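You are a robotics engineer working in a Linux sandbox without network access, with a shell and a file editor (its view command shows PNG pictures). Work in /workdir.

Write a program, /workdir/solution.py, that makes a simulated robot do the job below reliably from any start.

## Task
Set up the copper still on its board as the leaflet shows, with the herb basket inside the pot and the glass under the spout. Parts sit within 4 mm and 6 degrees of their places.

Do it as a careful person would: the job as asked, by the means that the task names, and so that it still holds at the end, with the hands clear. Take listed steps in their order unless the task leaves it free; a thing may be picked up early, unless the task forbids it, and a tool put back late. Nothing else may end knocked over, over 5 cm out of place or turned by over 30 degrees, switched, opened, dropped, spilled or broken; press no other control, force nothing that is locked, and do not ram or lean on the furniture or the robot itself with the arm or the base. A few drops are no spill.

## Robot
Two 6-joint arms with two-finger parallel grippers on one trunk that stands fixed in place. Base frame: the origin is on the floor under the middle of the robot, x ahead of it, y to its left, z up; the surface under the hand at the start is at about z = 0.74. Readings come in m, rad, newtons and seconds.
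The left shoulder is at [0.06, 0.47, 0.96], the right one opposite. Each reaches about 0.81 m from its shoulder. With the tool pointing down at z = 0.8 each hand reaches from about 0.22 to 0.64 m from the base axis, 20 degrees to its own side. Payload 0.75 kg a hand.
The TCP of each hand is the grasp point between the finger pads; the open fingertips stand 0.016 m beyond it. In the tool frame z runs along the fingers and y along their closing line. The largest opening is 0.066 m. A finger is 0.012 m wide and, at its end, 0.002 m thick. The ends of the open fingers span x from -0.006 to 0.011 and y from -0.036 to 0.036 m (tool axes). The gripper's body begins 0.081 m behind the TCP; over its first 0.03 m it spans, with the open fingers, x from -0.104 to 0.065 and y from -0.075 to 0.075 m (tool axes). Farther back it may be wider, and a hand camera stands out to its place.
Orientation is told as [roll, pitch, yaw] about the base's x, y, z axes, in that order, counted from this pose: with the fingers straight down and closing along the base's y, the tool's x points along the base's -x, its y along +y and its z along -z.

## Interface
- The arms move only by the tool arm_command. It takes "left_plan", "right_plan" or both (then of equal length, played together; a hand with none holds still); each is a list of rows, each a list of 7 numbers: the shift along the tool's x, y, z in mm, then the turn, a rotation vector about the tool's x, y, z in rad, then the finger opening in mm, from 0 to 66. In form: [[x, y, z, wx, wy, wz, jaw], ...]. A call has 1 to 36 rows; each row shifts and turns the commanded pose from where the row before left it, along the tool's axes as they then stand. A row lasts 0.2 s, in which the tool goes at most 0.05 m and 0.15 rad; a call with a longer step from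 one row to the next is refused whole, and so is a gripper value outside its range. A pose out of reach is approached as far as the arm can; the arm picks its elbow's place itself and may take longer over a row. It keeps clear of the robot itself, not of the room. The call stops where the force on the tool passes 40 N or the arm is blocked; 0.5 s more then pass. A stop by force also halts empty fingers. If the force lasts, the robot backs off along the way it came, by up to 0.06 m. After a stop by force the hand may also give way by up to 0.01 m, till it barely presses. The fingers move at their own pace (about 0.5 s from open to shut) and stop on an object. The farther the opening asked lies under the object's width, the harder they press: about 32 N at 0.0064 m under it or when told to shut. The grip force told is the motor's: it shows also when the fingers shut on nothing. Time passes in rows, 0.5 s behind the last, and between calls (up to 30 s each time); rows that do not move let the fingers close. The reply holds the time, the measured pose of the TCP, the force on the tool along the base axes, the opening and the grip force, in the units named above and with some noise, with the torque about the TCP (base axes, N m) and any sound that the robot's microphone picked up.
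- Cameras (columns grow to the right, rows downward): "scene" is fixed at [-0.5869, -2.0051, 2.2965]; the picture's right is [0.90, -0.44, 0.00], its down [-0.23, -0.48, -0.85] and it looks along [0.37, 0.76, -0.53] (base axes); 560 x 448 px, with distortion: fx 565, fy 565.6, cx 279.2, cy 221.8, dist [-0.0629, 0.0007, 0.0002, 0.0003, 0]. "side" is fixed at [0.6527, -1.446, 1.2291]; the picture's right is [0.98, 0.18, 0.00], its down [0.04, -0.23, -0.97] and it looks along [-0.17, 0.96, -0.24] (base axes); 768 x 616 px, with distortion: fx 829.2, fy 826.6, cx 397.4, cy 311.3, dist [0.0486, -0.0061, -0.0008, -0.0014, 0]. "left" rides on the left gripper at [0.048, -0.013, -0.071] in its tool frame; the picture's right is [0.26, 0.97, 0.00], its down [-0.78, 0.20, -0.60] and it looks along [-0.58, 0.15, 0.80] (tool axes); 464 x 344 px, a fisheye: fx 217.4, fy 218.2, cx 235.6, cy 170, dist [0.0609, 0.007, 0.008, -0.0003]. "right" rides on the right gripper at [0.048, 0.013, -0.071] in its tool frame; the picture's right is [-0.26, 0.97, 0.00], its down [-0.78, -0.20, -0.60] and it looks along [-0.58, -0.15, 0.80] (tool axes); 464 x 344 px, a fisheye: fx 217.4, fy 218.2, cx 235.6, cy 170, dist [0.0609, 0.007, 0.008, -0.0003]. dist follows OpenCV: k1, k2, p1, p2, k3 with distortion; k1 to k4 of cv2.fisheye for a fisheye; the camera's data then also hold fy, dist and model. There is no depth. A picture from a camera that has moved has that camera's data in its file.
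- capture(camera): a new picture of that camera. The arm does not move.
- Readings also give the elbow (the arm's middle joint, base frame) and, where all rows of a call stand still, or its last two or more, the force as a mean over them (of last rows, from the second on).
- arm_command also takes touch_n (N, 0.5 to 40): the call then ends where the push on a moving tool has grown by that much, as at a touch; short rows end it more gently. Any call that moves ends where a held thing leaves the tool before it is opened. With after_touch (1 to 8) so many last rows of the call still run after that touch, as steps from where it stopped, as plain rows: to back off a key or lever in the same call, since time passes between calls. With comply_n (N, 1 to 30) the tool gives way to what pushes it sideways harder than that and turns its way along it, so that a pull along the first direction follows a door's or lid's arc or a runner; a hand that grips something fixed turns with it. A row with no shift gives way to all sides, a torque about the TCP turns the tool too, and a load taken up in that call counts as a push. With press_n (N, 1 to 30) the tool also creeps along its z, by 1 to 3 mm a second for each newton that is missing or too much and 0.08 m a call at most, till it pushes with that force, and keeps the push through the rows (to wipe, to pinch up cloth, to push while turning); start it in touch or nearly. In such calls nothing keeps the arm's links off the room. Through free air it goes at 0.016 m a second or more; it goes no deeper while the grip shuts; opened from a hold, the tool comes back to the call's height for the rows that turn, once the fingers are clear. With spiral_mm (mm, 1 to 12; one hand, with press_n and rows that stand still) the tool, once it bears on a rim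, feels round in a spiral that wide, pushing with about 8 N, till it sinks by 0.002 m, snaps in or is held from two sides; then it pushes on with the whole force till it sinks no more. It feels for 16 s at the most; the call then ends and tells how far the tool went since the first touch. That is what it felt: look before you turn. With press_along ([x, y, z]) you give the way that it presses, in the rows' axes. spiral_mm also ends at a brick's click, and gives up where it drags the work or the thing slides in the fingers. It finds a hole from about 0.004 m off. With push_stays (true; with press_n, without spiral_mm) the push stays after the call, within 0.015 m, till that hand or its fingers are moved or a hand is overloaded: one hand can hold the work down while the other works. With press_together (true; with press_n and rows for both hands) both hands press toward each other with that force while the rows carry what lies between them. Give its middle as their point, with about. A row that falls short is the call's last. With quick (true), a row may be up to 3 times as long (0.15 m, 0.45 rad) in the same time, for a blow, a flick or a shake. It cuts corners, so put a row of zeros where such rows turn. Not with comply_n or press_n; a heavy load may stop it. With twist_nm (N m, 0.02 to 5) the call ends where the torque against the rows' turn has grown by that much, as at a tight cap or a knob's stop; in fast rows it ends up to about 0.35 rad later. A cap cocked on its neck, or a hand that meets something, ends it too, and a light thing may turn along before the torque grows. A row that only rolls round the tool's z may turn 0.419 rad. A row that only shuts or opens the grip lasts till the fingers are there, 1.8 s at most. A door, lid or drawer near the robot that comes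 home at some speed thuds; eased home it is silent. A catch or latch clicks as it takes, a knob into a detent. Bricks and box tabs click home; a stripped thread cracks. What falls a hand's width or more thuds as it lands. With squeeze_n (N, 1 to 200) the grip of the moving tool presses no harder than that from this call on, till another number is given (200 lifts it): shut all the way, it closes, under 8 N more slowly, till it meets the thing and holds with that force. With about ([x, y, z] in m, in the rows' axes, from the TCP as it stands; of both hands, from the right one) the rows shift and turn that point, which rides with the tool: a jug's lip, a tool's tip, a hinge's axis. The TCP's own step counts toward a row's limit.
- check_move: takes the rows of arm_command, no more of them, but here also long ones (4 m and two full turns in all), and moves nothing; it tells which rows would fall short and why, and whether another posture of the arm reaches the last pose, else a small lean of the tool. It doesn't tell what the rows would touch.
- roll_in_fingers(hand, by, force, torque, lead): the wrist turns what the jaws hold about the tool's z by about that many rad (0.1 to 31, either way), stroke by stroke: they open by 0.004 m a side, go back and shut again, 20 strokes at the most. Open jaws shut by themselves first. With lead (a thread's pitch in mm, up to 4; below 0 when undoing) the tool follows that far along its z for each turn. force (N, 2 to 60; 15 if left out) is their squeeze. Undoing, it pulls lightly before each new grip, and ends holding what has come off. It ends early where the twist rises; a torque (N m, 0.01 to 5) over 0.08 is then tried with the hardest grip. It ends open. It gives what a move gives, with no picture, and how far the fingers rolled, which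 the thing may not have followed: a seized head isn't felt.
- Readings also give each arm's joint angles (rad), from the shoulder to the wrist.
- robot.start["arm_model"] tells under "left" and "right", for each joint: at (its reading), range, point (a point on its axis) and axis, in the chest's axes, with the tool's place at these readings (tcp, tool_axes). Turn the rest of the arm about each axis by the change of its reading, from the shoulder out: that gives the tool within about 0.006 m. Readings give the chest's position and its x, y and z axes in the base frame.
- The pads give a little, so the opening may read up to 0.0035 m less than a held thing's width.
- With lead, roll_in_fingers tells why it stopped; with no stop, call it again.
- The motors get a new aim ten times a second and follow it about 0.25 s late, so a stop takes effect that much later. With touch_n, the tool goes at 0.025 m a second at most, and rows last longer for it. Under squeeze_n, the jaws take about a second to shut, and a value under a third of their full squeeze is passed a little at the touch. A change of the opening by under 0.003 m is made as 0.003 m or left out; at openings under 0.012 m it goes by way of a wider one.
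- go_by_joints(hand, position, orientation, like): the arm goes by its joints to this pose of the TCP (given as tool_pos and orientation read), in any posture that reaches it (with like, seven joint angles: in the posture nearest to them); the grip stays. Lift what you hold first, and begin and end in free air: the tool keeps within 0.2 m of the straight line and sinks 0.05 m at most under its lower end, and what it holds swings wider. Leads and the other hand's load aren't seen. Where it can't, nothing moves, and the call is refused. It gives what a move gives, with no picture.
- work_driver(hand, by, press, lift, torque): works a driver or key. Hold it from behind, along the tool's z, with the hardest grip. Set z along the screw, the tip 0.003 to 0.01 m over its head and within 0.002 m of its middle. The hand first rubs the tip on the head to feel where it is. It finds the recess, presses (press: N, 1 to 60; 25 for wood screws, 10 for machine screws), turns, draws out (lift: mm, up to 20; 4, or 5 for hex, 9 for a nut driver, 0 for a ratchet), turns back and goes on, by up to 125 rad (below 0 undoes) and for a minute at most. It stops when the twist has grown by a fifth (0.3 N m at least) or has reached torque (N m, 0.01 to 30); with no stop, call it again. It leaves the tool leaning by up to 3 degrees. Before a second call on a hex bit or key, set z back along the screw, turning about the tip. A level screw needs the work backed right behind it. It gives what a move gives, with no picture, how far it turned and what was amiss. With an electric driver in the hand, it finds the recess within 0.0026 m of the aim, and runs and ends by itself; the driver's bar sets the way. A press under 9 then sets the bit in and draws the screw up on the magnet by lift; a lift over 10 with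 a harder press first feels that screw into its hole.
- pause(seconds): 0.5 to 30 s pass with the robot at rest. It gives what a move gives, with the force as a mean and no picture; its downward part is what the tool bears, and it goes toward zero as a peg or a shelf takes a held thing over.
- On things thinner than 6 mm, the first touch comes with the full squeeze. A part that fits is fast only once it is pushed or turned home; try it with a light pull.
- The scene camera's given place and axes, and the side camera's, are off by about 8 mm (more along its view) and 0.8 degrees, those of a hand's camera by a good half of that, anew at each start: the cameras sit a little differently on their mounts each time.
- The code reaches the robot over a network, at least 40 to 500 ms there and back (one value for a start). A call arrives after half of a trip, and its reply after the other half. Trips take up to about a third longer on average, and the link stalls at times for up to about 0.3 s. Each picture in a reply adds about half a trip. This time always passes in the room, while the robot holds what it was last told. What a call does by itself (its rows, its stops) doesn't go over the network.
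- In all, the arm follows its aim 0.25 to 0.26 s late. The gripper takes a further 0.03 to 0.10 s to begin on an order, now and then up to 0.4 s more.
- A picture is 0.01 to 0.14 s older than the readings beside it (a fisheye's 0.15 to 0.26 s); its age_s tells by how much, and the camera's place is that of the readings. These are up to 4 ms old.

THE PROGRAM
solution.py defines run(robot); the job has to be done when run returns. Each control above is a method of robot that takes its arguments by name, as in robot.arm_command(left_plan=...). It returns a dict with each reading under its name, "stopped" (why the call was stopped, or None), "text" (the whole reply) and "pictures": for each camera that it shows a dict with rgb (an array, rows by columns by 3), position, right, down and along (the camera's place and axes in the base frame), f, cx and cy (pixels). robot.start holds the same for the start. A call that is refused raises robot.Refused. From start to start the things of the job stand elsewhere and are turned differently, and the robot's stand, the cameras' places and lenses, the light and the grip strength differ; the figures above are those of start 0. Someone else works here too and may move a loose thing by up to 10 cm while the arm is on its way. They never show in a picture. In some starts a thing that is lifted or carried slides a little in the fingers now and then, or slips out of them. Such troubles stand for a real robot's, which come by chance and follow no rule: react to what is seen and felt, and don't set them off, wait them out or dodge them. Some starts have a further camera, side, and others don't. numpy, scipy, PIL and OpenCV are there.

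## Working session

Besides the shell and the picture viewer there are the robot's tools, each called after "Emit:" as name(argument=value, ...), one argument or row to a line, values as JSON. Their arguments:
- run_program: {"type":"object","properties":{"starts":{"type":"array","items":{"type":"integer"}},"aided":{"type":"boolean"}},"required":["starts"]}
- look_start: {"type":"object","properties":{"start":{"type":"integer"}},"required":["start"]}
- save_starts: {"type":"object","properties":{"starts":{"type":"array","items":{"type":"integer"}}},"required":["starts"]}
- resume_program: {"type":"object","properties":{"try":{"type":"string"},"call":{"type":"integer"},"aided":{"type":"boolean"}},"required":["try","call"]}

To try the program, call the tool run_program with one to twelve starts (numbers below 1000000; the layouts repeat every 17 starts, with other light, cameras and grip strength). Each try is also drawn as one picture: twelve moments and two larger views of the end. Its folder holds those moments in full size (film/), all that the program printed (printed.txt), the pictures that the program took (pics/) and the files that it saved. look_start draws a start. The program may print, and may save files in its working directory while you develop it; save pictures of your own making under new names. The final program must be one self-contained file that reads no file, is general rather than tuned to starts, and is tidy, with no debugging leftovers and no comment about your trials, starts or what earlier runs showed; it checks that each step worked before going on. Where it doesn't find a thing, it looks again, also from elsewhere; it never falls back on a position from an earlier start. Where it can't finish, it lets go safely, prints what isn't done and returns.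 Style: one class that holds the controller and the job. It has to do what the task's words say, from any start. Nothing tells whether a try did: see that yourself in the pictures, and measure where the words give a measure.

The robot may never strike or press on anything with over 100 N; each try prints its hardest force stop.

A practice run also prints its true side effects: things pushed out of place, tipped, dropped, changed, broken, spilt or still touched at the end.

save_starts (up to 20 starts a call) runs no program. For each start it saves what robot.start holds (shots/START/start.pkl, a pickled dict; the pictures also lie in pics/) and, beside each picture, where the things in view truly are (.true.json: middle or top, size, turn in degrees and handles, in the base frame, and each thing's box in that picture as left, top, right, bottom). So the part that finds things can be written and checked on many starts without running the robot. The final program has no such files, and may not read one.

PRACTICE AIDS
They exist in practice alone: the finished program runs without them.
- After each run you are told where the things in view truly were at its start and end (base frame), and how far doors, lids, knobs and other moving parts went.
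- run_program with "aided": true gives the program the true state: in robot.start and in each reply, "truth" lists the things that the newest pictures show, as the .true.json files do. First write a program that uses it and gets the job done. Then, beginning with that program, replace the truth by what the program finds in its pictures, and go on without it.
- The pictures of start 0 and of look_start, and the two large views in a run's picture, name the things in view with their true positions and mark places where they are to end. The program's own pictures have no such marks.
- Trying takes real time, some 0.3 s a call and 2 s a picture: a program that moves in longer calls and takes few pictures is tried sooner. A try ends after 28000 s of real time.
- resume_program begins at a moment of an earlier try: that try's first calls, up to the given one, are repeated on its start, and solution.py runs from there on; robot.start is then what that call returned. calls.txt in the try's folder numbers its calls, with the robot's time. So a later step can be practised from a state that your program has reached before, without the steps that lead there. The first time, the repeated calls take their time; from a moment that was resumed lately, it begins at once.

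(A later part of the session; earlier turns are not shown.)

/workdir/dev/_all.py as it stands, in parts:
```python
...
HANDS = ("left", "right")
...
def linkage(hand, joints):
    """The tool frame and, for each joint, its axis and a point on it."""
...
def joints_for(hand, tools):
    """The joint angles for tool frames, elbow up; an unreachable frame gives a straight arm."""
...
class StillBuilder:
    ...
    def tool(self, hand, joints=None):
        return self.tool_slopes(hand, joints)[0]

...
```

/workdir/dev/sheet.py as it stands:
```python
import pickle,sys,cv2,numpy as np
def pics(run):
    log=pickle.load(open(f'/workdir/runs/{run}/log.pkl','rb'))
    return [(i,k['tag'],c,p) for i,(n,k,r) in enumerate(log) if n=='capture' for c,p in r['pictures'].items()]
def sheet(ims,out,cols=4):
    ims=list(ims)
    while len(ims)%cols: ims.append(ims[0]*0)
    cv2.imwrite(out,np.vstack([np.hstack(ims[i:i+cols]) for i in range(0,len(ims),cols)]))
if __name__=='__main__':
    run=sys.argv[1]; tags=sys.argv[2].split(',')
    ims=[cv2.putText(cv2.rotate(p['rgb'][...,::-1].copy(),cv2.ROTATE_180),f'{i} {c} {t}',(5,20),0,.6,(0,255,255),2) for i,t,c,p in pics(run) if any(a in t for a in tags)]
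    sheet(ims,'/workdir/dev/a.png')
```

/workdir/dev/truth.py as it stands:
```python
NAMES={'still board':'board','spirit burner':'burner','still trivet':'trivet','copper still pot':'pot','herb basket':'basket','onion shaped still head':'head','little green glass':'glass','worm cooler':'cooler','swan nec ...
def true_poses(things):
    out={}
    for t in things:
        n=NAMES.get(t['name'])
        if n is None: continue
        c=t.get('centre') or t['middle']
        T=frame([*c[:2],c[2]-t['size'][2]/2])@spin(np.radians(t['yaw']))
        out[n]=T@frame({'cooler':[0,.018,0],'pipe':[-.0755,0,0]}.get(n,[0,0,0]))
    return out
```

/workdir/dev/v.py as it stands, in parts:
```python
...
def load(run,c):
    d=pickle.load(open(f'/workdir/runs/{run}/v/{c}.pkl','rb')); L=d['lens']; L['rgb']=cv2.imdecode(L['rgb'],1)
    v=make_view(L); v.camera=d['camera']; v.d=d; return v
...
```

Emit:
run_program(
  starts=[31,21,18,23],
  aided=true,
)

```text
start 31: the program ran to its end; ended at 1046 s after 503 calls; force stops 0; side effects: none; picture: runs/018_start31/film.png
truly, at the start (base frame, m): still board middle [0.455, -0.13, 0.798], turned -93.0 degrees; spirit burner middle [0.383, 0.084, 0.761], turned 124.0 degrees; still trivet middle [0.375, 0.24, 0.773], turned 48.0 degrees; copper still pot middle [0.568, 0.151, 0.792], turned -50.0 degrees; herb basket middle [0.564, 0.33, 0.772], turned -99.0 degrees; onion shaped still head middle [0.764, 0.216, 0.791], turned -110.0 degrees; little green glass middle [0.64, -0.111, 0.767], turned -137.0 degrees; worm cooler middle [0.517, -0.44, 0.788], turned -88.0 degrees; swan neck pipe middle [0.63, -0.4, 0.82], turned -90.0 degrees; dial thermometer middle [0.7, -0.439, 0.761], turned 94.0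 degrees; thermometer holder middle [0.515, -0.335, 0.753], turned -90.0 degrees
truly, at the end (base frame, m): still board middle [0.455, -0.13, 0.798], turned -93.0 degrees; spirit burner middle [0.478, -0.053, 0.779], turned 84.0 degrees; still trivet middle [0.478, -0.054, 0.791], turned 147.0 degrees; copper still pot middle [0.478, -0.054, 0.868], turned -93.0 degrees; herb basket middle [0.478, -0.055, 0.914], turned 167.0 degrees; onion shaped still head middle [0.479, -0.054, 0.959], turned -90.0 degrees; little green glass middle [0.395, -0.209, 0.785], turned 142.0 degrees; worm cooler middle [0.452, -0.212, 0.888], turned -94.0 degrees; swan neck pipe middle [0.474, -0.13, 0.988], turned -93.0 degrees; dial thermometer middle [0.478, -0.054, 1.057], turned 109.0 degrees; thermometer holder middle [0.515, -0.335, 0.753], turned -90.0 degrees
Trouble with the pipe: the right arm was stopped: stopped in row 5 (right hand): the held thing left the tool; the commanded pose is now the measured one
The still is set up.
home: 9 wall 991

start 21: the program ran to its end; ended at 872 s after 364 calls; force stops 35, the hardest at 40 N; side effects: hs pot is still touched; picture: runs/018_start21/film.png
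truly, at the start (base frame, m): still board middle [0.506, -0.004, 0.798], turned 164.0 degrees; spirit burner middle [0.582, 0.183, 0.761], turned 67.0 degrees; still trivet middle [0.539, 0.523, 0.773], turned 113.0 degrees; copper still pot middle [0.417, 0.26, 0.792], turned 13.0 degrees; herb basket middle [0.691, 0.379, 0.772], turned 70.0 degrees; onion shaped still head middle [0.583, 0.296, 0.791], turned -76.0 degrees; little green glass middle [0.29, -0.106, 0.767], turned -141.0 degrees; worm cooler middle [0.466, -0.344, 0.788], turned -91.0 degrees; swan neck pipe middle [0.621, -0.287, 0.82], turned -89.0 degrees; dial thermometer middle [0.499, -0.251, 0.761], turned 179.0 degrees; thermometer holder middle [0.465, -0.185, 0.753], turned -90.0 degrees; pipe rest middle [0.621, -0.292, 0.791], turned -89.0 degrees
truly, at the end (base frame, m): still board middle [0.507, -0.007, 0.798], turned 165.0 degrees; spirit burner middle [0.577, -0.044, 0.779], turned -32.0 degrees; still trivet middle [0.577, -0.044, 0.791], turned 45.0 degrees; copper still pot middle [0.381, -0.425, 1.048], turned 49.0 degrees; herb basket middle [0.691, 0.379, 0.772], turned 70.0 degrees; onion shaped still head middle [0.583, 0.296, 0.791], turned -76.0 degrees; little green glass middle [0.29, -0.106, 0.767], turned -141.0 degrees; worm cooler middle [0.466, -0.344, 0.788], turned -91.0 degrees; swan neck pipe middle [0.621, -0.287, 0.82], turned -89.0 degrees; dial thermometer middle [0.499, -0.251, 0.761], turned 179.0 degrees; thermometer holder middle [0.465, -0.185, 0.753], turned -90.0 degrees; pipe rest middle [0.621, -0.292, 0.791], turned -89.0 degrees
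tool passed its limit at 40 N (the readings are from after the stop); the commanded pose is now the measured one
Trouble with the pot: the right arm was stopped: stopped in row 4 (right hand): the force on the tool passed its limit at 40 N (the readings are from after the stop); the commanded pose is now the measured one
Trouble with the pot: the right arm was stopped: stopped in row 15 (right hand): the held thing left the tool; the commanded pose is now the measured one
Trouble with the pot: the right arm was stopped: stopped in row 8 (right hand): the force on the tool passed its limit at 40 N (the readings are from after the stop); the commanded pose is now the measured one
Trouble with the pot: the right arm was stopped: stopped in row 6 (right hand): the force on the tool passed its limit at 40 N (the readings are from after the stop); the commanded pose is now the measured one
Trouble with the pot: the right arm was stopped: stopped in row 9 (right hand): the force on the tool passed its limit at 40 N (the readings are from after the stop); the commanded pose is now the measured one
Trouble with the pot: the right arm was stopped: stopped in row 4 (right hand): the force on the tool passed its limit at 40 N (the readings are from after the stop); the commanded pose is now the measured one
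Trouble with the pot: the right arm was stopped: stopped in row 5 (right hand): the force on the tool passed its limit at 40 N (the readings are from after the stop); the commanded pose is now the measured one
Trouble with the pot: the right arm was stopped: stopped in row 4 (right hand): the force on the tool passed its limit at 40 N (the readings are from after the stop); the commanded pose is now the measured one
Trouble with the pot: the right arm was stopped: stopped in row 6 (right hand): the force on the tool passed its limit at 40 N (the readings are from after the stop); the commanded pose is now the measured one
Trouble with the pot: the right arm was stopped: stopped in row 3 (right hand): the force on the tool passed its limit at 40 N (the readings are from after the stop); the commanded pose is now the measured one
Trouble with the pot: the right arm was stopped: stopped in row 7 (right hand): the force on the tool passed its limit at 40 N (the readings are from after the stop); the commanded pose is now the measured one
Giving up: the pot cannot be brought to its place
Not in place: pot, basket, head, glass, cooler, pipe, thermometer
home: 2 wall 838

start 18: the program ran to its end; ended at 1351 s after 644 calls; force stops 0; side effects: none; picture: runs/018_start18/film.png
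truly, at the start (base frame, m): still board middle [0.455, -0.055, 0.798], turned 29.0 degrees; spirit burner middle [0.342, 0.153, 0.761], turned 18.0 degrees; still trivet middle [0.346, 0.271, 0.773], turned 90.0 degrees; copper still pot middle [0.504, 0.234, 0.792], turned 118.0 degrees; herb basket middle [0.556, 0.416, 0.772], turned 111.0 degrees; onion shaped still head middle [0.671, 0.261, 0.791], turned -100.0 degrees; little green glass middle [0.362, -0.316, 0.767], turned -22.0 degrees; worm cooler middle [0.384, -0.43, 0.788], turned -99.0 degrees; swan neck pipe middle [0.605, -0.342, 0.82], turned -70.0 degrees; dial thermometer middle [0.496, -0.432, 0.761], turned -24.0 degrees; thermometer holder middle [0.465, -0.285, 0.753], turned -90.0 degrees
truly, at the end (base frame, m): still board middle [0.455, -0.055, 0.798], turned 29.0 degrees; spirit burner middle [0.378, -0.079, 0.779], turned 133.0 degrees; still trivet middle [0.378, -0.078, 0.791], turned 149.0 degrees; copper still pot middle [0.378, -0.079, 0.868], turned 124.0 degrees; onion shaped still head middle [0.379, -0.079, 0.959], turned -118.0 degrees; little green glass middle [0.554, -0.063, 0.785], turned 128.0 degrees; worm cooler middle [0.526, -0.015, 0.888], turned 27.0 degrees; swan neck pipe middle [0.445, -0.041, 0.988], turned 30.0 degrees; dial thermometer middle [0.555, -0.355, 0.761], turned -42.0 degrees; thermometer holder middle [0.465, -0.285, 0.753], turned -90.0 degrees
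Trouble with the thermometer: the thermometer is not where it was
Trouble with the thermometer: the thermometer is not where it was
Trouble with the thermometer: no hand can bring the thermometer to its place
Trouble with the thermometer: no hand can bring the thermometer to its place
Trouble with the thermometer: no hand can bring the thermometer to its place
Trouble with the thermometer: no hand can bring the thermometer to its place
Trouble with the thermometer: no hand can bring the thermometer to its place
Trouble with the thermometer: no hand can bring the thermometer to its place
Trouble with the thermometer: no hand can bring the thermometer to its place
Trouble with the thermometer: no hand can bring the thermometer to its place
Trouble with the thermometer: no hand can bring the thermometer to its place
Trouble with the thermometer: no hand can bring the thermometer to its place
Trouble with the thermometer: no hand can bring the thermometer to its place
Trouble with the thermometer: no hand can bring the thermometer to its place
Trouble with the thermometer: no hand can bring the thermometer to its place
Trouble with the thermometer: no hand can bring the thermometer to its place
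Giving up: the thermometer cannot be brought to its place
Not in place: thermometer
home: 8 wall 1179

start 23: the program ran to its end; ended at 975 s after 483 calls; force stops 0; side effects: none; picture: runs/018_start23/film.png
truly, at the start (base frame, m): still board middle [0.487, -0.122, 0.798], turned -86.0 degrees; spirit burner middle [0.561, 0.362, 0.761], turned 150.0 degrees; still trivet middle [0.354, 0.275, 0.773], turned 8.0 degrees; copper still pot middle [0.533, 0.155, 0.792], turned -4.0 degrees; herb basket middle [0.313, 0.073, 0.772], turned 103.0 degrees; onion shaped still head middle [0.698, 0.218, 0.791], turned 40.0 degrees; little green glass middle [0.415, 0.097, 0.767], turned 156.0 degrees; worm cooler middle [0.468, -0.506, 0.788], turned 167.0 degrees; swan neck pipe middle [0.607, -0.425, 0.82], turned -97.0 degrees; dial thermometer middle [0.385, -0.354, 0.761], turned 55.0 degrees; thermometer holder middle [0.465, -0.335, 0.753], turned -90.0 degrees; pipe rest middle [0.607, -0.43, 0.791], turned -97.0 degrees
truly, at the end (base frame, m): still board middle [0.487, -0.122, 0.798], turned -86.0 degrees; spirit burner middle [0.499, -0.043, 0.779], turned 98.0 degrees; still trivet middle [0.5, -0.043, 0.791], turned -86.0 degrees; copper still pot middle [0.5, -0.044, 0.868], turned -67.0 degrees; herb basket middle [0.499, -0.045, 0.914], turned 62.0 degrees; onion shaped still head middle [0.501, -0.045, 0.959], turned 36.0 degrees; little green glass middle [0.437, -0.207, 0.785], turned 81.0 degrees; worm cooler middle [0.493, -0.203, 0.888], turned -87.0 degrees; swan neck pipe middle [0.505, -0.119, 0.988], turned -86.0 degrees; dial thermometer middle [0.5, -0.045, 1.057], turned 141.0 degrees; thermometer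 holder middle [0.465, -0.335, 0.753], turned -90.0 degrees
The still is set up.
home: 9 wall 948
```

```bash
cd /workdir; python dev/sum.py 018 6 | cut -c1-330; a=$(grep "===== pot" runs/018_start21/log.txt | head -1 | cut -d' ' -f1); awk -v a=$a '$1>=a' runs/018_start21/log.txt | cut -c1-210 | head -50
```

```text
## 018_start18
  46 burn 96s low1 slide0 sup59/79 (0.5 -1.2 -0.3) 46:l30
  95 triv 71s low1 slide8 sup27/82 (0.7 -0.0 -0.7) yaw -0.4 95:l30
  137 pot 64s low1 slide0 sup61/78 (-0.5 -1.0 0.5) 137:l38
  178 bask 117s low1 slide1 sup45/77 (1.0 -1.1 0.1) 178:l45
  262 head 67s low1 slide1 sup64/76 (0.2 0.5 0.3) 262:l45
  303 glas 69s low1 slide0 sup41/83 (0.7 1.2 -0.9) 303:r38
  341 cool 88s low1 slide0 sup69/80 (0.7 0.1 0.4) yaw -0.3 341:r45
  392 pipe 71s low1 slide0 sup76/85 (0.1 0.5 -0.7) yaw 0.1 392:r30
  433 ther 604s low0 slide0 sup5/38  433:r23; 437:!heard: thud']; 438:MOVED thermometer (59.0 77.0 0.0); 439:thermometer is not where it was; 443:FIND; 453:r73
   644 1350 END wall 1179 mem 432
## 018_start21
  46 burn 107s low1 slide1 sup67/78 (-0.0 0.7 -0.3) 46:l52
  84 triv 150s low2 slide2 sup31/81 (0.7 0.1 -0.6) yaw -0.3 84:l45
  159 pot 496s low0 slide4 sup23/73 (27.2 -45.2 29.3) 159:l83; 163:MOVED pot (55.0 4.0 0.0); 164:pot is not where it was; 168:FIND; 174:l82; 202:!the force on the tool passed its lim
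   364 872 END wall 838 mem 430
## 018_start23
  46 burn 100s low1 slide1 sup68/77 (-1.2 -0.1 -0.8) 46:l60
  89 triv 85s low1 slide0 sup76/82 (-0.1 0.1 -0.4) yaw 0.3 89:l38
  133 pot 110s low1 slide0 sup66/78 (-0.1 -0.0 0.3) 133:l45
  199 bask 105s low1 slide0 sup57/78 (-1.0 -0.4 0.1) 199:r37
  260 head 79s low1 slide0 sup67/77 (0.0 -1.2 -0.2) 260:l53
  298 glas 84s low1 slide1 sup51/76 (-0.5 1.0 -0.0) 298:r37
  335 cool 83s low1 slide0 sup58/77 (0.5 0.1 0.0) yaw -1.3 335:r15
  377 pipe 93s low1 slide1 sup74/78 (-0.4 0.1 -0.0) yaw -0.1 377:r38
  429 ther 81s low1 slide1 sup56/82 (-0.1 0.3 0.3) 429:r52
  470 revi 42s low0 slide0 sup0/0  
   483 975 END wall 948 mem 419
## 018_start31
  46 burn 91s low1 slide0 sup71/82 (-0.0 0.6 -0.2) 46:r30
  82 triv 94s low1 slide0 sup81/84 (-0.6 -0.5 -0.6) yaw 0.2 82:l38
  129 pot 78s low1 slide0 sup75/88 (0.4 0.3 0.3) 129:l45
  174 bask 95s low1 slide1 sup51/81 (-0.5 -1.0 -0.0) 174:l45
  228 head 98s low1 slide1 sup80/86 (-1.6 -0.9 -0.1) 228:l82
  273 glas 85s low1 slide1 sup71/86 (-0.5 -0.5 -0.3) 273:r45
  314 cool 111s low1 slide0 sup76/80 (0.4 0.5 0.5) yaw -0.8 314:r0
  378 pipe 139s low1 slide0 sup80/84 (-0.0 -0.0 -0.5) yaw 0.1 378:r30; 391:!the held thing left the tool; the co; 392:right arm was stopped: stopped in ; 397:FIND; 404:r25
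  442 ther 94s low1 slide1 sup74/91 (0.1 -0.1 0.5) 442:r45
  490 revi 45s low0 slide0 sup0/0  
   503 1046 END wall 991 mem 423
159 t376  look r boar80 triv81 pot75 burn60 head80 glas96 | seat (0.7 0.1 -0.6) yaw -0.3 lean 0.1 | true z758 tilt 0 d(-2.1 2.1 -0.6)
159 t376 ===== pot wall 356
159 t376 PICK left pot tilt 83 at (0.0 0.0 93.0) from (41.6 26.2 74.0) q (0.0 0.8 1.8 1.3 1.6 -2.6)
163 t394    MOVED pot (55.0 4.0 0.0) yaw 1.0 tilt 0
163 t394  look l pot?26 boar?37 head97 rest?12 triv?25 pipe?34 cool?12 lean 0.1 | true z740 tilt 0 d(-56.0 -1.5 0.1)
164 t394  look l pot?23 boar?36 head96 rest?12 triv?30 pipe?35 cool?18 lean 0.1 | true z740 tilt 0 d(-56.0 -1.5 0.1)
164 t394   FAIL in pick Lost('the pot is not where it was')
164 t394   FAIL in advance Lost('the pot is not where it was')
164 t394 RECOVER
165 t398   jaw l 66 -> 65.7 F 0.1
168 t410   jaw r 66 -> 66.0 F 0.1
168 t410 LOSE pot
168 t410 FIND_AGAIN pot
170 t413  look l boar89 head78 bask82
170 t413   watch az -56 dip 57 d 0.29
172 t418  look l boar89 head?43 triv74 bask61
172 t418   watch az 35 dip 45 d 0.29
174 t424  look l 
174 t424   watch az -178 dip 63 d 0.29
174 t424 PICK left pot tilt 82 at (0.0 0.0 93.0) from (47.1 26.6 74.0) q (0.9 0.8 1.8 -1.5 1.5 2.6)
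177 t438  look l pot73 lean 0.1 | true z740 tilt 0 d(-1.3 2.3 0.1)
179 t441  look l pot72 lean 0.2 | true z740 tilt 0 d(-1.4 2.3 0.1)
181 t444  look l pot73 lean 0.3 | true z740 tilt 0 d(-1.4 2.2 0.2)
182 t447   jaw l 0 -> 53.6 F 32.8
184 t449  look l pot82 | grip (-1.5 -0.7 95.4) w53.5 lean 1.0 | true z759 tilt 0 d(-1.4 2.2 1.1)
184 t449 INSERT left pot
187 t474    drive l 3 err (1.7 -0.2 -5.7) 0.7deg F(14.2 -11.8 -7.4)
188 t474  look l pot?24 | grip (-1.5 -0.7 95.4) w52.7 | seat (0.2 0.2 20.4) lean 0.6 | true z841 tilt 34 d(-13.8 22.3 -5.2)
189 t474  look l pot?43 | grip (-1.5 -0.7 95.4) w52.7 | seat (0.1 0.3 20.4) lean 0.6 | true z841 tilt 34 d(-13.9 22.4 -5.2)
190 t474  look l pot?38 | grip (-1.5 -0.7 95.4) w52.7 | seat (0.0 0.3 20.5) lean 0.6 | true z841 tilt 34 d(-14.0 22.4 -5.1)
192 t482  look r boar79 rest68 pipe87 pot?37 triv74 burn57 head78 | grip (-1.5 -0.7 95.4) w52.7 | seat (0.1 0.2 20.8) lean 0.7 | true z841 tilt 34 d(-12.9 22.3 -4.8)
192 t482   watch az 56 dip 31 d 0.21
196 t488  look l pot?40 | grip (-1.5 -0.7 95.4) w52.7 | seat (-0.2 -0.0 16.8) lean 0.2 | true z837 tilt 35 d(-13.2 22.0 -4.8)
198 t496  look r boar87 pot73 rest71 pipe89 triv83 cool71 burn64 hold84 ther73 | grip (-0.2 0.7 99.0) w52.7 | seat (27.2 -45.2 29.3) lean 33.7 | true z837 tilt 35 d(15.3 -23.2 7.7)
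198 t496   watch az -5 dip 32 d 0.26
200 t503    drive l 1 err (1.3 -1.2 8.4) 0.8deg F(3.3 -2.6 -2.1)
201 t505    drive l 1 err (0.3 -0.5 -5.4) 0.6deg F(18.9 -16.5 -2.7)
202 t506    !! stopped in row 3 (left hand): the force on the tool passed its limit at 40 N (the readings are from after the stop); the commanded pose is now the measured one ['stopped in row 3 (left hand): the
203 t508   FAIL in drive Failure('the left arm was stopped: stopped in row 3 (left hand): the force on the tool passed its limit at 40 N (the readings are from after the stop); the commanded pose is now the mea
203 t508   FAIL in drive Failure('the left arm was stopped: stopped in row 3 (left hand): the force on the tool passed its limit at 40 N (the readings are from after the stop); the commanded pose is now the mea
203 t508   FAIL in insert Failure('the left arm was stopped: stopped in row 3 (left hand): the force on the tool passed its limit at 40 N (the readings are from after the stop); the commanded pose is now the me
203 t508   FAIL in advance Failure('the left arm was stopped: stopped in row 3 (left hand): the force on the tool passed its limit at 40 N (the readings are from after the stop); the commanded pose is now the m
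203 t508 RECOVER
204 t509   jaw l 0 -> 52.7 F 30.6
205 t511   jaw r 66 -> 66.0 F 0.1
206 t517 INSERT left pot
207 t518    !! stopped in row 5 (left hand): the force on the tool passed its limit at 40 N (the readings are from after the stop); the commanded pose is now the measured one ['stopped in row 5 (left hand): the
208 t520   FAIL in drive Failure('the left arm was stopped: stopped in row 5 (left hand): the force on the tool passed its limit at 40 N (the readings are from after the stop); the commanded pose is now the mea
208 t520   FAIL in drive Failure('the left arm was stopped: stopped in row 5 (left hand): the force on the tool passed its limit at 40 N (the readings are from after the stop); the commanded pose is now the mea
208 t520   FAIL in insert Failure('the left arm was stopped: stopped in row 5 (left hand): the force on the tool passed its limit at 40 N (the readings are from after the stop); the commanded pose is now the me
```

View /workdir/runs/018_start21/film.png

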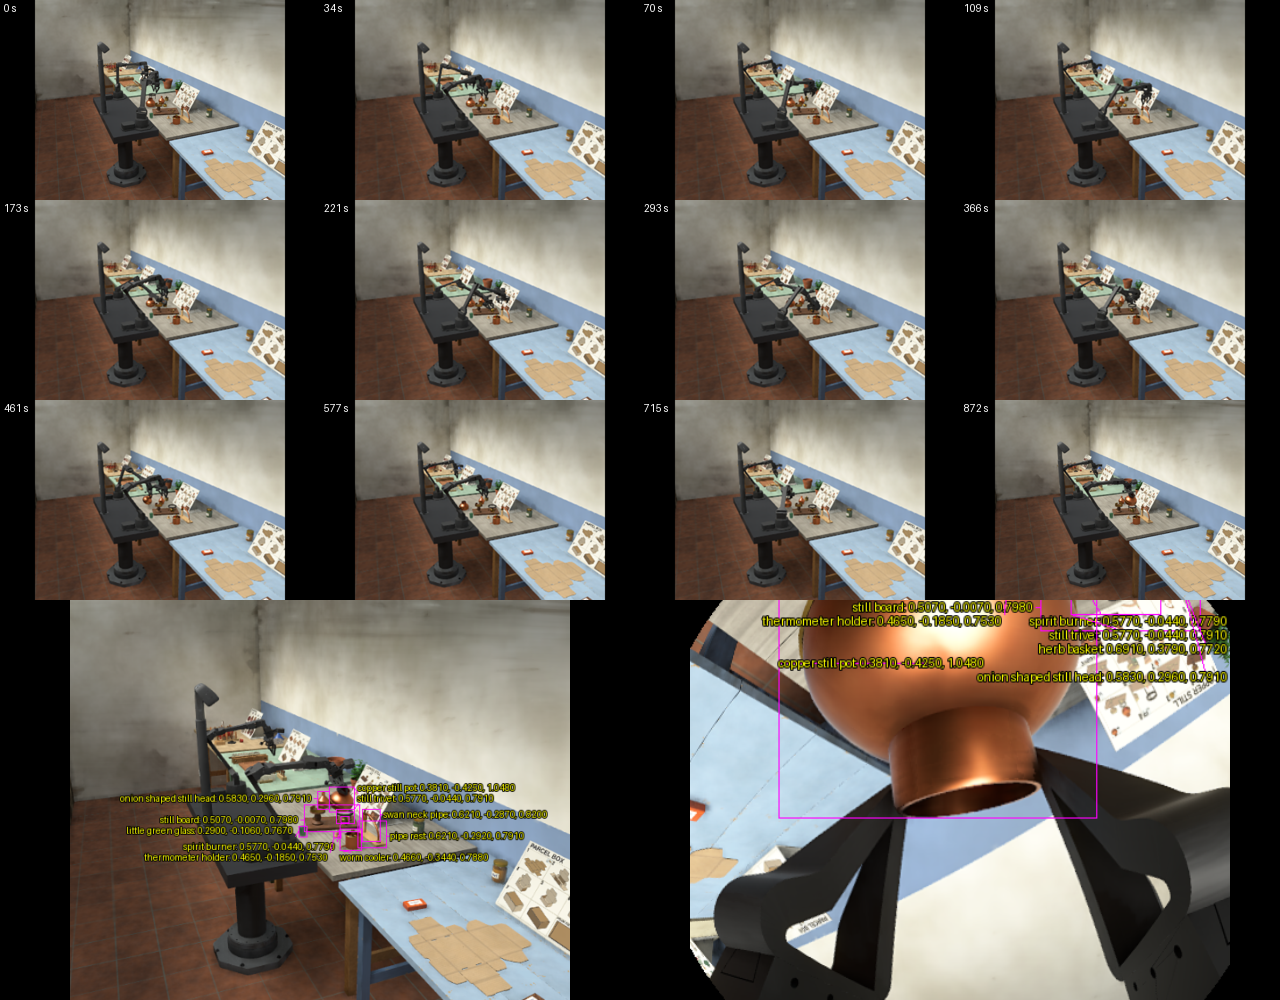

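```bash
cd /workdir; awk '$1>=208' runs/018_start21/log.txt | grep -v "FAIL in drive\|FAIL in insert\|RECOVER\|jaw [lr] 66" | sed 's/the force on the tool passed.*/FORCE/; s/ | true/ T/' | cut -c1-170 | head -75; cat dev/r1.py
```

```text
208 t520   FAIL in advance Failure('the left arm was stopped: stopped in row 5 (left hand): FORCE
209 t521   jaw l 0 -> 52.7 F 30.5
210 t523 SET_DOWN left pot
211 t526    !! stopped in row 7 (left hand): FORCE
212 t527   FAIL in set_down Failure('the left arm was stopped: stopped in row 7 (left hand): FORCE
212 t527   FAIL in advance Failure('the left arm was stopped: stopped in row 7 (left hand): FORCE
213 t528   jaw l 0 -> 52.7 F 30.6
214 t530 SET_DOWN left pot
215 t533    !! stopped in row 6 (left hand): FORCE
216 t534   FAIL in set_down Failure('the left arm was stopped: stopped in row 6 (left hand): FORCE
216 t534   FAIL in advance Failure('the left arm was stopped: stopped in row 6 (left hand): FORCE
217 t536   jaw l 0 -> 52.7 F 30.3
218 t537 SET_DOWN left pot
221 t552  look l pot84 | grip (0.4 0.3 98.7) w52.7 lean 2.6 T z761 tilt 3 d(-3.0 3.7 -1.2)
226 t560  look l pot79 | grip (0.3 0.1 98.1) w52.7 lean 0.3 T z746 tilt 0 d(-1.5 2.2 -0.8)
227 t562 LET_GO left pot
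229 t564  look l pot79 lean 0.2 T z740 tilt 0 d(-1.2 1.6 0.6)
230 t567 INSPECT pot
231 t567  look l pot76 lean 0.2 T z740 tilt 0 d(-1.5 1.9 0.3)
231 t567 PICK right pot tilt 60 at (0.0 0.0 93.0) from (30.1 18.0 74.0) q (1.1 0.9 1.1 1.4 0.6 -1.7)
234 t587    drive r 1 err (6.4 -1.6 -2.8) 0.7deg F(6.7 9.6 -1.6)
235 t587  look r pot76 head81 lean 0.5 T z740 tilt 0 d(-1.9 1.6 0.3)
236 t590    drive r 1 err (3.2 -1.2 -4.0) 0.8deg F(-2.9 -2.7 -1.8)
237 t590  look r pot75 head86 lean 0.5 T z740 tilt 0 d(-2.0 1.6 0.4)
240 t594  look r pot73 head79 lean 0.4 T z740 tilt 0 d(-2.1 1.7 0.4)
243 t599  look r pot76 head83 lean 0.4 T z740 tilt 0 d(-2.1 1.8 0.4)
245 t604   jaw r 0 -> 53.6 F 33.0
246 t606    !! stopped in row 5 (right hand): FORCE
248 t608    !! stopped in row 4 (right hand): FORCE
249 t610   FAIL in pick Failure('the right arm was stopped: stopped in row 4 (right hand): FORCE
249 t610   FAIL in advance Failure('the right arm was stopped: stopped in row 4 (right hand): FORCE
250 t611   jaw r 0 -> 53.6 F 33.2
251 t613 INSERT right pot
252 t615    !! stopped in row 5 (right hand): FORCE
254 t620    !! stopped in row 15 (right hand): the held thing left the tool; the commanded pose is now the measured one ['stopped in row 15 (right hand): the held thing l
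255 t622   FAIL in advance Failure('the right arm was stopped: stopped in row 15 (right hand): the held thing left the tool; the commanded pose is now the measured one')
256 t623   jaw r 0 -> 0.0 F 23.2
256 t623 LOSE pot
258 t627   jaw r 14 -> 14.0 F 0.0
259 t635 FIND_AGAIN pot
261 t639  look l boar66 head85 glas96
261 t639   watch az -71 dip 57 d 0.29
263 t644  look l boar79 triv68 cool86 head83 glas91
263 t644   watch az 27 dip 54 d 0.29
265 t652  look l head85 bask85
265 t652   watch az 167 dip 63 d 0.29
265 t652 PICK right pot tilt 45 at (0.0 0.0 93.0) from (34.0 15.6 74.0) q (1.1 0.9 1.1 0.6 0.5 -0.8)
268 t671  look r boar65 pot72 head74 bask67 lean 0.1 T z740 tilt 0 d(-1.3 3.0 0.1)
270 t674  look r pot74 head77 lean 0.1 T z740 tilt 0 d(-1.5 2.7 0.1)
272 t677  look r pot79 head77 lean 0.2 T z740 tilt 0 d(-1.6 2.5 0.1)
277 t685  look r pot82 head74 lean 0.2 T z740 tilt 0 d(-2.6 2.4 0.1)
282 t694   jaw r 0 -> 53.1 F 33.2
283 t696    drive r 1 err (-1.0 0.9 -13.0) 1.0deg F(9.8 15.7 -8.9)
284 t696  look r pot83 head79 | grip (0.1 -0.3 92.4) w53.1 lean 1.8 T z746 tilt 2 d(-3.8 1.8 0.2)
284 t696 INSERT right pot
285 t699    !! stopped in row 6 (right hand): FORCE
287 t702    !! stopped in row 5 (right hand): FORCE
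289 t706    !! stopped in row 8 (right hand): FORCE
290 t707   FAIL in advance Failure('the right arm was stopped: stopped in row 8 (right hand): FORCE
291 t709   jaw r 0 -> 53.1 F 33.2
292 t710 INSERT right pot
293 t713    !! stopped in row 6 (right hand): FORCE
295 t715    !! stopped in row 4 (right hand): FORCE
297 t719    !! stopped in row 6 (right hand): FORCE
298 t720   FAIL in advance Failure('the right arm was stopped: stopped in row 6 (right hand): FORCE
299 t721   jaw r 0 -> 53.1 F 33.2
300 t723 INSERT right pot
301 t726    !! stopped in row 9 (right hand): FORCE
302 t727   FAIL in advance Failure('the right arm was stopped: stopped in row 9 (right hand): FORCE
303 t728   jaw r 0 -> 53.1 F 33.4
304 t730 INSERT right pot
305 t732    !! stopped in row 4 (right hand): FORCE
307 t737    !! stopped in row 14 (right hand): FORCE
309 t740    !! stopped in row 4 (right hand): FORCE
310 t741   FAIL in advance Failure('the right arm was stopped: stopped in row 4 (right hand): FORCE
from lib import *
def explain(B,hand,goal):
    scene=B.scene(hand); name=B.load_of(hand); load=name and (SHAPES[name],B.own_pose(name)); w=max(B.width[hand],B.jaw[hand]); start=B.tool(hand)
    print(' start',B.postures(hand,start),'%.0f'%(1e3*room(hand,start,w,scene,load)),'goal',B.postures(hand,goal),'%.0f'%(1e3*room(hand,goal,w,scene,load)),'esc',[round(1e3*room(hand,t,w,scene,load)) for t in B.escapes(hand,start)],[round(1e3*room(hand,t,w,scene,load)) for t in B.escapes(hand,goal)])
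    A=[start]+B.escapes(hand,start); G=[goal]+B.escapes(hand,goal)
    print(' ','|'.join(' '.join('x' if (t:=B.sweep(hand,a,g)) is None else '%.0f'%(1e3*min(room(hand,x,w,scene,load) for x in t[::2])) for g in G) for a in A))
class Stop(Exception): pass
if __name__=='__main__':
    B=restore('015_start5','c428'); B.joints['right']=joints_for('right',PARK['right'])
    def travel(h,g):
        if h=='left': explain(B,h,g); raise Stop
    B.travel=travel
    try: B.deliver('pipe')
    except Stop: pass
    B=restore('015_start12','c366'); d=pickle.load(open('/workdir/runs/015_start12/v/375.pkl','rb')); B.joints=d['joints']
    r=B.route; cnt=[0]
    def route(h,g,m=.02):
        x=r(h,g,m); print('route',x is not None); cnt[0]+=1
        if cnt[0]<3: explain(B,h,g)
        if x: raise Stop
    B.route=route; part=PARTS['pipe']; mouth=apply(raised(B.seat('pipe'),part.entry+.004),part.leads).mean(0); last=B.seat('pipe')@inverse(B.own_pose('pipe'))
    try: B.watch('left',mouth,['pipe','head','cooler'],[unit(np.array([np.cos(-86*DEG),np.sin(-86*DEG),-.28]))],[last,backed(last)])
    except (Stop,Failure) as e: print(repr(e))
```

```bash
cd /workdir/dev; export OMP_NUM_THREADS=1 OPENBLAS_NUM_THREADS=1; sed -n 283,290p ../runs/018_start21/calls.txt | cut -c1-200; cat > k1.py <<'E'
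from lib import *
def jac(h,q):
    c=linkage(h,q); return np.c_[np.cross(c.axes,c.tool[:3,3]-c.points),c.axes].T
for run in sorted(glob.glob('/workdir/runs/01[68]_*/st/drives.pkl')):
  for h in HANDS:
    D=[d for d in pickle.load(open(run,'rb')) if 'q1' in d and d['hand']==h]
    if len(D)<30: continue
    A=[];b=[]
    for d in D:
        dq=joints_for(h,d['cmd'])-d['q1']; G=np.linalg.inv(jac(h,d['q1']).T)[:3]
        A.append(np.c_[G*dq,G]); b.append(d['F'])
    A=np.concatenate(A); b=np.concatenate(b); x=np.linalg.lstsq(A,b,rcond=None)[0]
    print(run[14:25],h[0],len(D),'K',x[:6].round(0),'off',x[6:].round(2),'rms %.1f -> %.1f'%(b.std(),(A@x-b).std()))
E
python k1.py
```

```text
283 696.3 s arm_command
284 696.7 s capture
285 699.3 s arm_command
286 700.4 s go_by_joints
287 702.3 s arm_command
288 703.5 s go_by_joints
289 706.0 s arm_command
290 707.2 s go_by_joints
016_start17 l 175 K [-81. -25. -42.   7. 180.  38.] off [ 0.39  0.53 -0.01 -0.45 -0.02 -0.38] rms 5.1 -> 4.6
016_start17 r 205 K [ -72.  -32. -128.  -51.  250.   51.] off [ 1.49 -0.3  -1.06 -1.53  0.01 -1.84] rms 7.0 -> 6.2
016_start19 l 294 K [-41. -60. -57.  -5. 133.  10.] off [-0.15 -1.07  0.08 -0.12  0.31 -0.01] rms 4.8 -> 4.1
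016_start19 r 111 K [-76. -66. -83.  19.  42.  63.] off [ 0.09 -0.31 -0.65  0.21 -0.2   0.05] rms 5.4 -> 4.3
016_start21 l 188 K [-68. -33. -65.   9. 170.  36.] off [-0.3   0.19 -0.2   0.74 -0.26  0.56] rms 4.3 -> 3.6
016_start21 r 230 K [-97. -37. -89.  -8. 178.  67.] off [-0.4  -0.17  0.02  0.6   0.39  0.51] rms 5.7 -> 4.9
016_start24 l 195 K [-72. -32. -53.  -8. 113.  40.] off [-0.06  0.12 -0.4   0.03 -0.23 -0.02] rms 4.4 -> 4.0
016_start24 r 140 K [-106.  -26.  -49.    1.   37.   75.] off [-0.2   0.89  0.19  0.5   0.08  0.23] rms 5.5 -> 4.8
016_start27 l 213 K [-67. -78. -87. -18. 186.  67.] off [-0.13 -1.02 -0.71 -0.2   0.26 -0.2 ] rms 5.7 -> 5.1
016_start27 r 96 K [-75. -47. -37.  -1.  35.  38.] off [ 0.26 -0.18  0.14 -0.36 -0.05 -0.5 ] rms 4.0 -> 3.6
016_start31 l 43 K [ -99.   18. -155.   19.  250.   35.] off [-1.39  0.9  -1.11  2.51 -0.    1.96] rms 4.1 -> 3.2
016_start31 r 64 K [ -20.   28. -138.   38.  269.   19.] off [-0.04  1.01 -0.43  0.22  0.62  0.16] rms 4.2 -> 3.5
018_start18 l 159 K [ -1. -28. -49.  75. 137.   2.] off [-0.87  0.67  0.24  0.46 -0.01  0.91] rms 4.8 -> 4.3
018_start18 r 165 K [-39.  20. -84.  35. 139.  40.] off [ 0.67  1.47 -0.1  -0.9   0.17 -0.81] rms 5.6 -> 4.8
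018_start21 l 96 K [-53. -76.   6.  -7.  84.  48.] off [ 0.2  -1.55 -0.24 -0.23 -0.18 -0.28] rms 6.3 -> 5.1
018_start21 r 43 K [ -64.  -16. -156.   26.   34.   49.] off [ 0.27 -0.17 -1.01 -0.51 -0.5  -0.46] rms 5.0 -> 3.9
018_start23 l 115 K [-32. -37. -30.  10.  90.  18.] off [-0.33  0.71  0.04  0.32  0.01  0.41] rms 4.5 -> 3.9
018_start23 r 123 K [ -75.  -48. -113.   16.  182.   17.] off [-0.33 -0.47 -0.28  0.25  0.66  0.31] rms 4.1 -> 3.4
018_start31 l 111 K [-63. -16. -95.  19. 173.  31.] off [-0.29 -0.3  -0.98  0.39 -0.3   0.48] rms 4.4 -> 3.6
018_start31 r 130 K [ -30.  -35. -143.   62.  244.   -1.] off [ 0.31  0.61 -0.64 -0.6   0.36 -0.47] rms 4.7 -> 3.9
```

```bash
cd /workdir; wc -l src/*; cat src/6c_move.py
```

```text
   292 src/1_geometry.py
    81 src/2_parts.py
   149 src/3_arm.py
   269 src/4_vision.py
   171 src/5_grasps.py
   245 src/6a_belief.py
   198 src/6b_find.py
   190 src/6c_move.py
   191 src/6d_plan.py
   451 src/6e_job.py
  2237 total

    # ------------------------------------------------------------ moving

    def postures(self, hand, tools):
        """The true joint angles for true tool frames."""
        return joints_for(hand, inverse(self.arm_base(hand)) @ tools)

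    def strains(self, hand, tools, spare=0.0):
        return strain(self.postures(hand, tools) - self.arm_errors(hand)[1], spare)

    def reading_for(self, hand, tool):
        """The joint readings at which the tool is truly at a frame."""
        _, zero, _, _, flange, wander, _ = self.arm_errors(hand)
        true = joints = self.postures(hand, tool @ inverse(nudge(flange + wander)))
        for _ in range(2):
            joints = true - self.joint_slack(hand, joints)[0]
        return joints - zero

    def aim_for(self, hand, joints, way):
        """The commanded frame that brings the joints to these readings, each going its way (-1, 0 or 1)."""
        chain = linkage(hand, joints)
        middle, band = servo_lag(weight_torques(hand, chain), self.load_torques(hand, chain))
        rising, falling = self.lag[hand]
        aim = joints + middle + way * band + ((1 + way) * rising + (1 - way) * falling) / 2
        return linkage(hand, np.clip(aim, JOINT_LOW + 0.002, JOINT_HIGH - 0.002)).tool

    def note(self, reply):
        self.reading = reply
        for hand in HANDS:
            self.moved_to(hand, self.read_joints(hand))
            self.width[hand] = reply[hand + "_grip_width"]

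    def send(self, hand, aims, **options):
        """Plays commanded frames as rows; tells why the arm did not go all the way, or None."""
        frames = [self.command[hand]]
        for aim in aims:
            frames += between(frames[-1], aim, 0.048, 0.145)
        for first in range(0, len(frames) - 1, 36):
            batch = frames[first:first + 37]
            rows = [[*(gap(a, b) / [MM, MM, MM, 1, 1, 1]).tolist(), float(self.jaw[hand] / MM)]
                    for a, b in zip(batch, batch[1:])]
            self.note(self.robot.arm_command(**{hand + "_plan": rows}, **options))
            self.command[hand] = batch[-1]
            why = self.reading["stopped"] or "out of reach" in self.reading["text"] and "out of reach"
            if why:
                self.take_control(hand)
                return why
        return None

    def drive(self, hand, stages, pace=1.0, learn=True):
        """Moves through stages of true tool frames, easing in and out of each, and comes to rest at the last.

        The joints' friction alone can set off a stop by force; if nothing presses then, the rest is done slower.
        """
        aims, joints = [], self.joints[hand]
        for stage in stages:
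            path = np.array([joints] + [self.reading_for(hand, tool) for tool in stage])
            tools = [linkage(hand, q).tool for q in path]
            steps = [np.linalg.norm(gap(a, b).reshape(2, 3), axis=1) / [0.034, 0.12] for a, b in zip(tools, tools[1:])]
            length = np.r_[0, np.cumsum(np.max(steps, 1) + 1e-9)]
            t = np.linspace(0, 1, int(1.5 * length[-1] / pace) + 2)
            rows = np.transpose([np.interp(length[-1] * t * t * (3 - 2 * t), length, column) for column in path.T])
            ways = np.sign(np.diff(rows, axis=0)) * (np.ptp(rows, axis=0) > 0.0006)
            aims += [self.aim_for(hand, q, way) for q, way in zip(rows[1:], ways)]
            joints = rows[-1]
        why = self.send(hand, aims + [aims[-1]] * 2 + [self.aim_for(hand, joints, 0)])
        if why and "force" in why and pace > 0.25 and np.linalg.norm(self.reading[hand + "_force"]) < FRICTION:
            _, i, j = min((np.linalg.norm(self.reading_for(hand, tool) - self.joints[hand]), i, j)
                          for i, stage in enumerate(stages) for j, tool in enumerate(stage))
            return self.drive(hand, [stages[i][j:], *stages[i + 1:]], pace / 2, learn)
        if why:
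            raise Failure(f"the {hand} arm was stopped: {why}")
        if learn:
            miss = np.clip(joints - self.joints[hand], -0.03, 0.03)
            self.lag[hand] += 0.7 * miss * np.array([ways[-1] > 0, ways[-1] < 0])

    def glide(self, hand, tool, pace=0.5, learn=True):
        """Moves the tool on a straight line."""
        self.drive(hand, [between(self.tool(hand), tool, 0.008, 0.05)], pace, learn)

    def settle(self, hand, tool, tolerance, pace=0.5):
        """Glides to a frame, and makes up for what the soft joints fell short of it."""
        for _ in range(4):
            self.glide(hand, tool, pace)
            if np.linalg.norm(gap(self.tool(hand), tool) * [1, 1, 1, 0.05, 0.05, 0.05]) < tolerance:
                break

    def set_jaw(self, hand, opening, **options):
        self.jaw[hand] = float(np.clip(opening, 0, OPEN))
        self.send(hand, [self.command[hand]] * 3, **options)

    def take_control(self, hand):
        """Sets the commanded frame, which rows only change and a stop resets, to a known one."""
        aim = self.command[hand] = self.aim_for(hand, self.joints[hand], 0)
        with suppress(self.robot.Refused):
            self.note(self.robot.go_by_joints(
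                hand=hand, position=aim[:3, 3].tolist(), like=np.insert(self.joints[hand], 2, 0).tolist(),
                orientation=Rotation.from_matrix(aim[:3, :3] @ FINGERS_DOWN).as_euler("xyz").tolist()))

    # ------------------------------------------------------------ routes

    def clouds(self, without=()):
        """Points on all parts that stand on the table."""
        return np.concatenate([[UP * TABLE], self.unsafe] + [
            apply(self.pose(name), SHAPES[name].cloud) for name in self.anchor
            if name not in without and name not in self.held_by])

    def scene(self, hand, without=()):
        """Points on everything that a hand has to keep clear of."""
        other, load = OTHER[hand], self.load_of(OTHER[hand])
        scene = np.r_[self.clouds(without), arm_cloud(other, self.tool(other), self.width[other])]
        return scene if load is None or load in without else np.r_[scene, apply(self.pose(load), SHAPES[load].cloud)]

    def sweep(self, hand, start, goal, level):
        """Tool frames on the way by the joints, or None. A `level` load is tipped no more than both ends ask for."""
        first, last = self.postures(hand, np.array([start, goal]))
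        base, tools = self.arm_base(hand), []
        for t in np.linspace(0, 1, int(np.abs((last - first) * [1, 1, 1, 0.5, 0.5, 0.4]).max() / 0.03) + 2)[1:]:
            tool = base @ linkage(hand, first + t * (last - first)).tool
            if level:
                up = tool[:3, :3] @ unit((1 - t) * start[2, :3] + t * goal[2, :3])
                upright = rotation(unit(np.cross(up, UP)) * np.arccos(np.clip(up[2], -1, 1))) @ tool[:3, :3]
                tool = frame(apply(tool, -UP * WRIST), upright) @ frame(UP * WRIST)
            tools.append(tool)
        steps = np.abs(np.diff(np.r_[[first], self.postures(hand, np.array(tools))], axis=0))
        smooth = np.isfinite(self.strains(hand, np.array(tools), -0.1)[2:]).all() and steps.max() < 0.25
        return tools if smooth else None

    def escapes(self, hand, tool):
        """Frames above a tool frame and drawn back from it."""
        inward = unit((SHOULDER[hand] - apply(tool, -UP * WRIST)) * [1, 1, 0])
        shifts = [(0.04, 0), (0.09, 0), (0.16, 0), (0.05, 0.04), (0.11, 0.06), (0.19, 0.08), (0.27, 0.13), (0.02, 0.1),
                  (0.1, 0.17)]
        tools = np.array([frame(UP * up + inward * back) @ tool for up, back in shifts] + [backed(tool, 0.07)])
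        return list(tools[np.isfinite(self.strains(hand, tools))])

    def route(self, hand, goal, margin=0.02, level=False):
        """Stages from here to a goal: the shortest way over a few frames whose sweeps are free. None if there is none."""
        start, scene, name = self.tool(hand), self.scene(hand), self.load_of(hand)
        load = name and (SHAPES[name], self.own_pose(name))
        nodes = [start, goal, *self.escapes(hand, start), *self.escapes(hand, goal)] + [PARK[hand]] * (not name)
        width = max(self.width[hand], self.jaw[hand])
        ends = [(end, room(hand, end, width, scene, load)) for end in (start, goal)]

        def is_free(tool):
            needed = min(clear - 1.5 * MM + 0.2 * np.linalg.norm(gap(end, tool) * [1, 1, 1, 0.1, 0.1, 0.1])
                         for end, clear in ends)
            return room(hand, tool, width, scene, load) >= min(margin, needed)

        joints = self.postures(hand, np.array(nodes))
        lengths = np.linalg.norm((joints[:, None] - joints) * [1, 1, 1, 0.3, 0.3, 0.2], axis=-1) + 0.08
        for i, node in enumerate(nodes[2:], 2):
            if not is_free(node):
                lengths[i], lengths[:, i] = np.inf, np.inf
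        sweeps = {}
        while True:
            before = dijkstra(lengths, indices=0, return_predecessors=True)[1]
            if before[1] < 0:
                return None
            legs = [(before[1], 1)]
            while legs[0][0] != 0:
                legs.insert(0, (before[legs[0][0]], legs[0][0]))
            for leg in (leg for leg in legs if leg not in sweeps):
                tools = self.sweep(hand, nodes[leg[0]], nodes[leg[1]], level)
                if tools is None or not all(is_free(tool) for tool in tools[1::4] + tools):
                    lengths[leg] = np.inf
                    break
                sweeps[leg] = tools
            else:
                return [sweeps[leg] for leg in legs]

    def travel(self, hand, goal):
        """Takes the widest free way to a goal, slower where it is narrow, and keeps a load level if it can."""
        name = self.load_of(hand)
        for level in [False] if not name else [True] if name in KEPT_UPRIGHT else [True, False]:
            for margin, pace in ((0.02, 0.75 if name else 1.0), (0.012, 0.75), (0.007, 0.6), (0.003, 0.4)):
                stages = self.route(hand, goal, margin, level)
                if stages:
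                    return self.drive(hand, stages, pace)
        raise Failure(f"the {hand} arm finds no free way")

    def park(self, hand):
        """Takes a hand to its side of the table; a load stays as level as it is."""
        goal = PARK[hand]
        if self.load_of(hand):
            axes = frame(axes=self.tool(hand)[:3, :3])
            goals = np.array([frame(goal[:3, 3] + [0.08, 0, 0]) @ spin(angle) @ axes for angle in AZIMUTHS])
            goal = goals[self.strains(hand, goals).argmin()]
        if np.linalg.norm(gap(self.tool(hand), goal)[:3]) > 0.03:
            self.travel(hand, goal)
```

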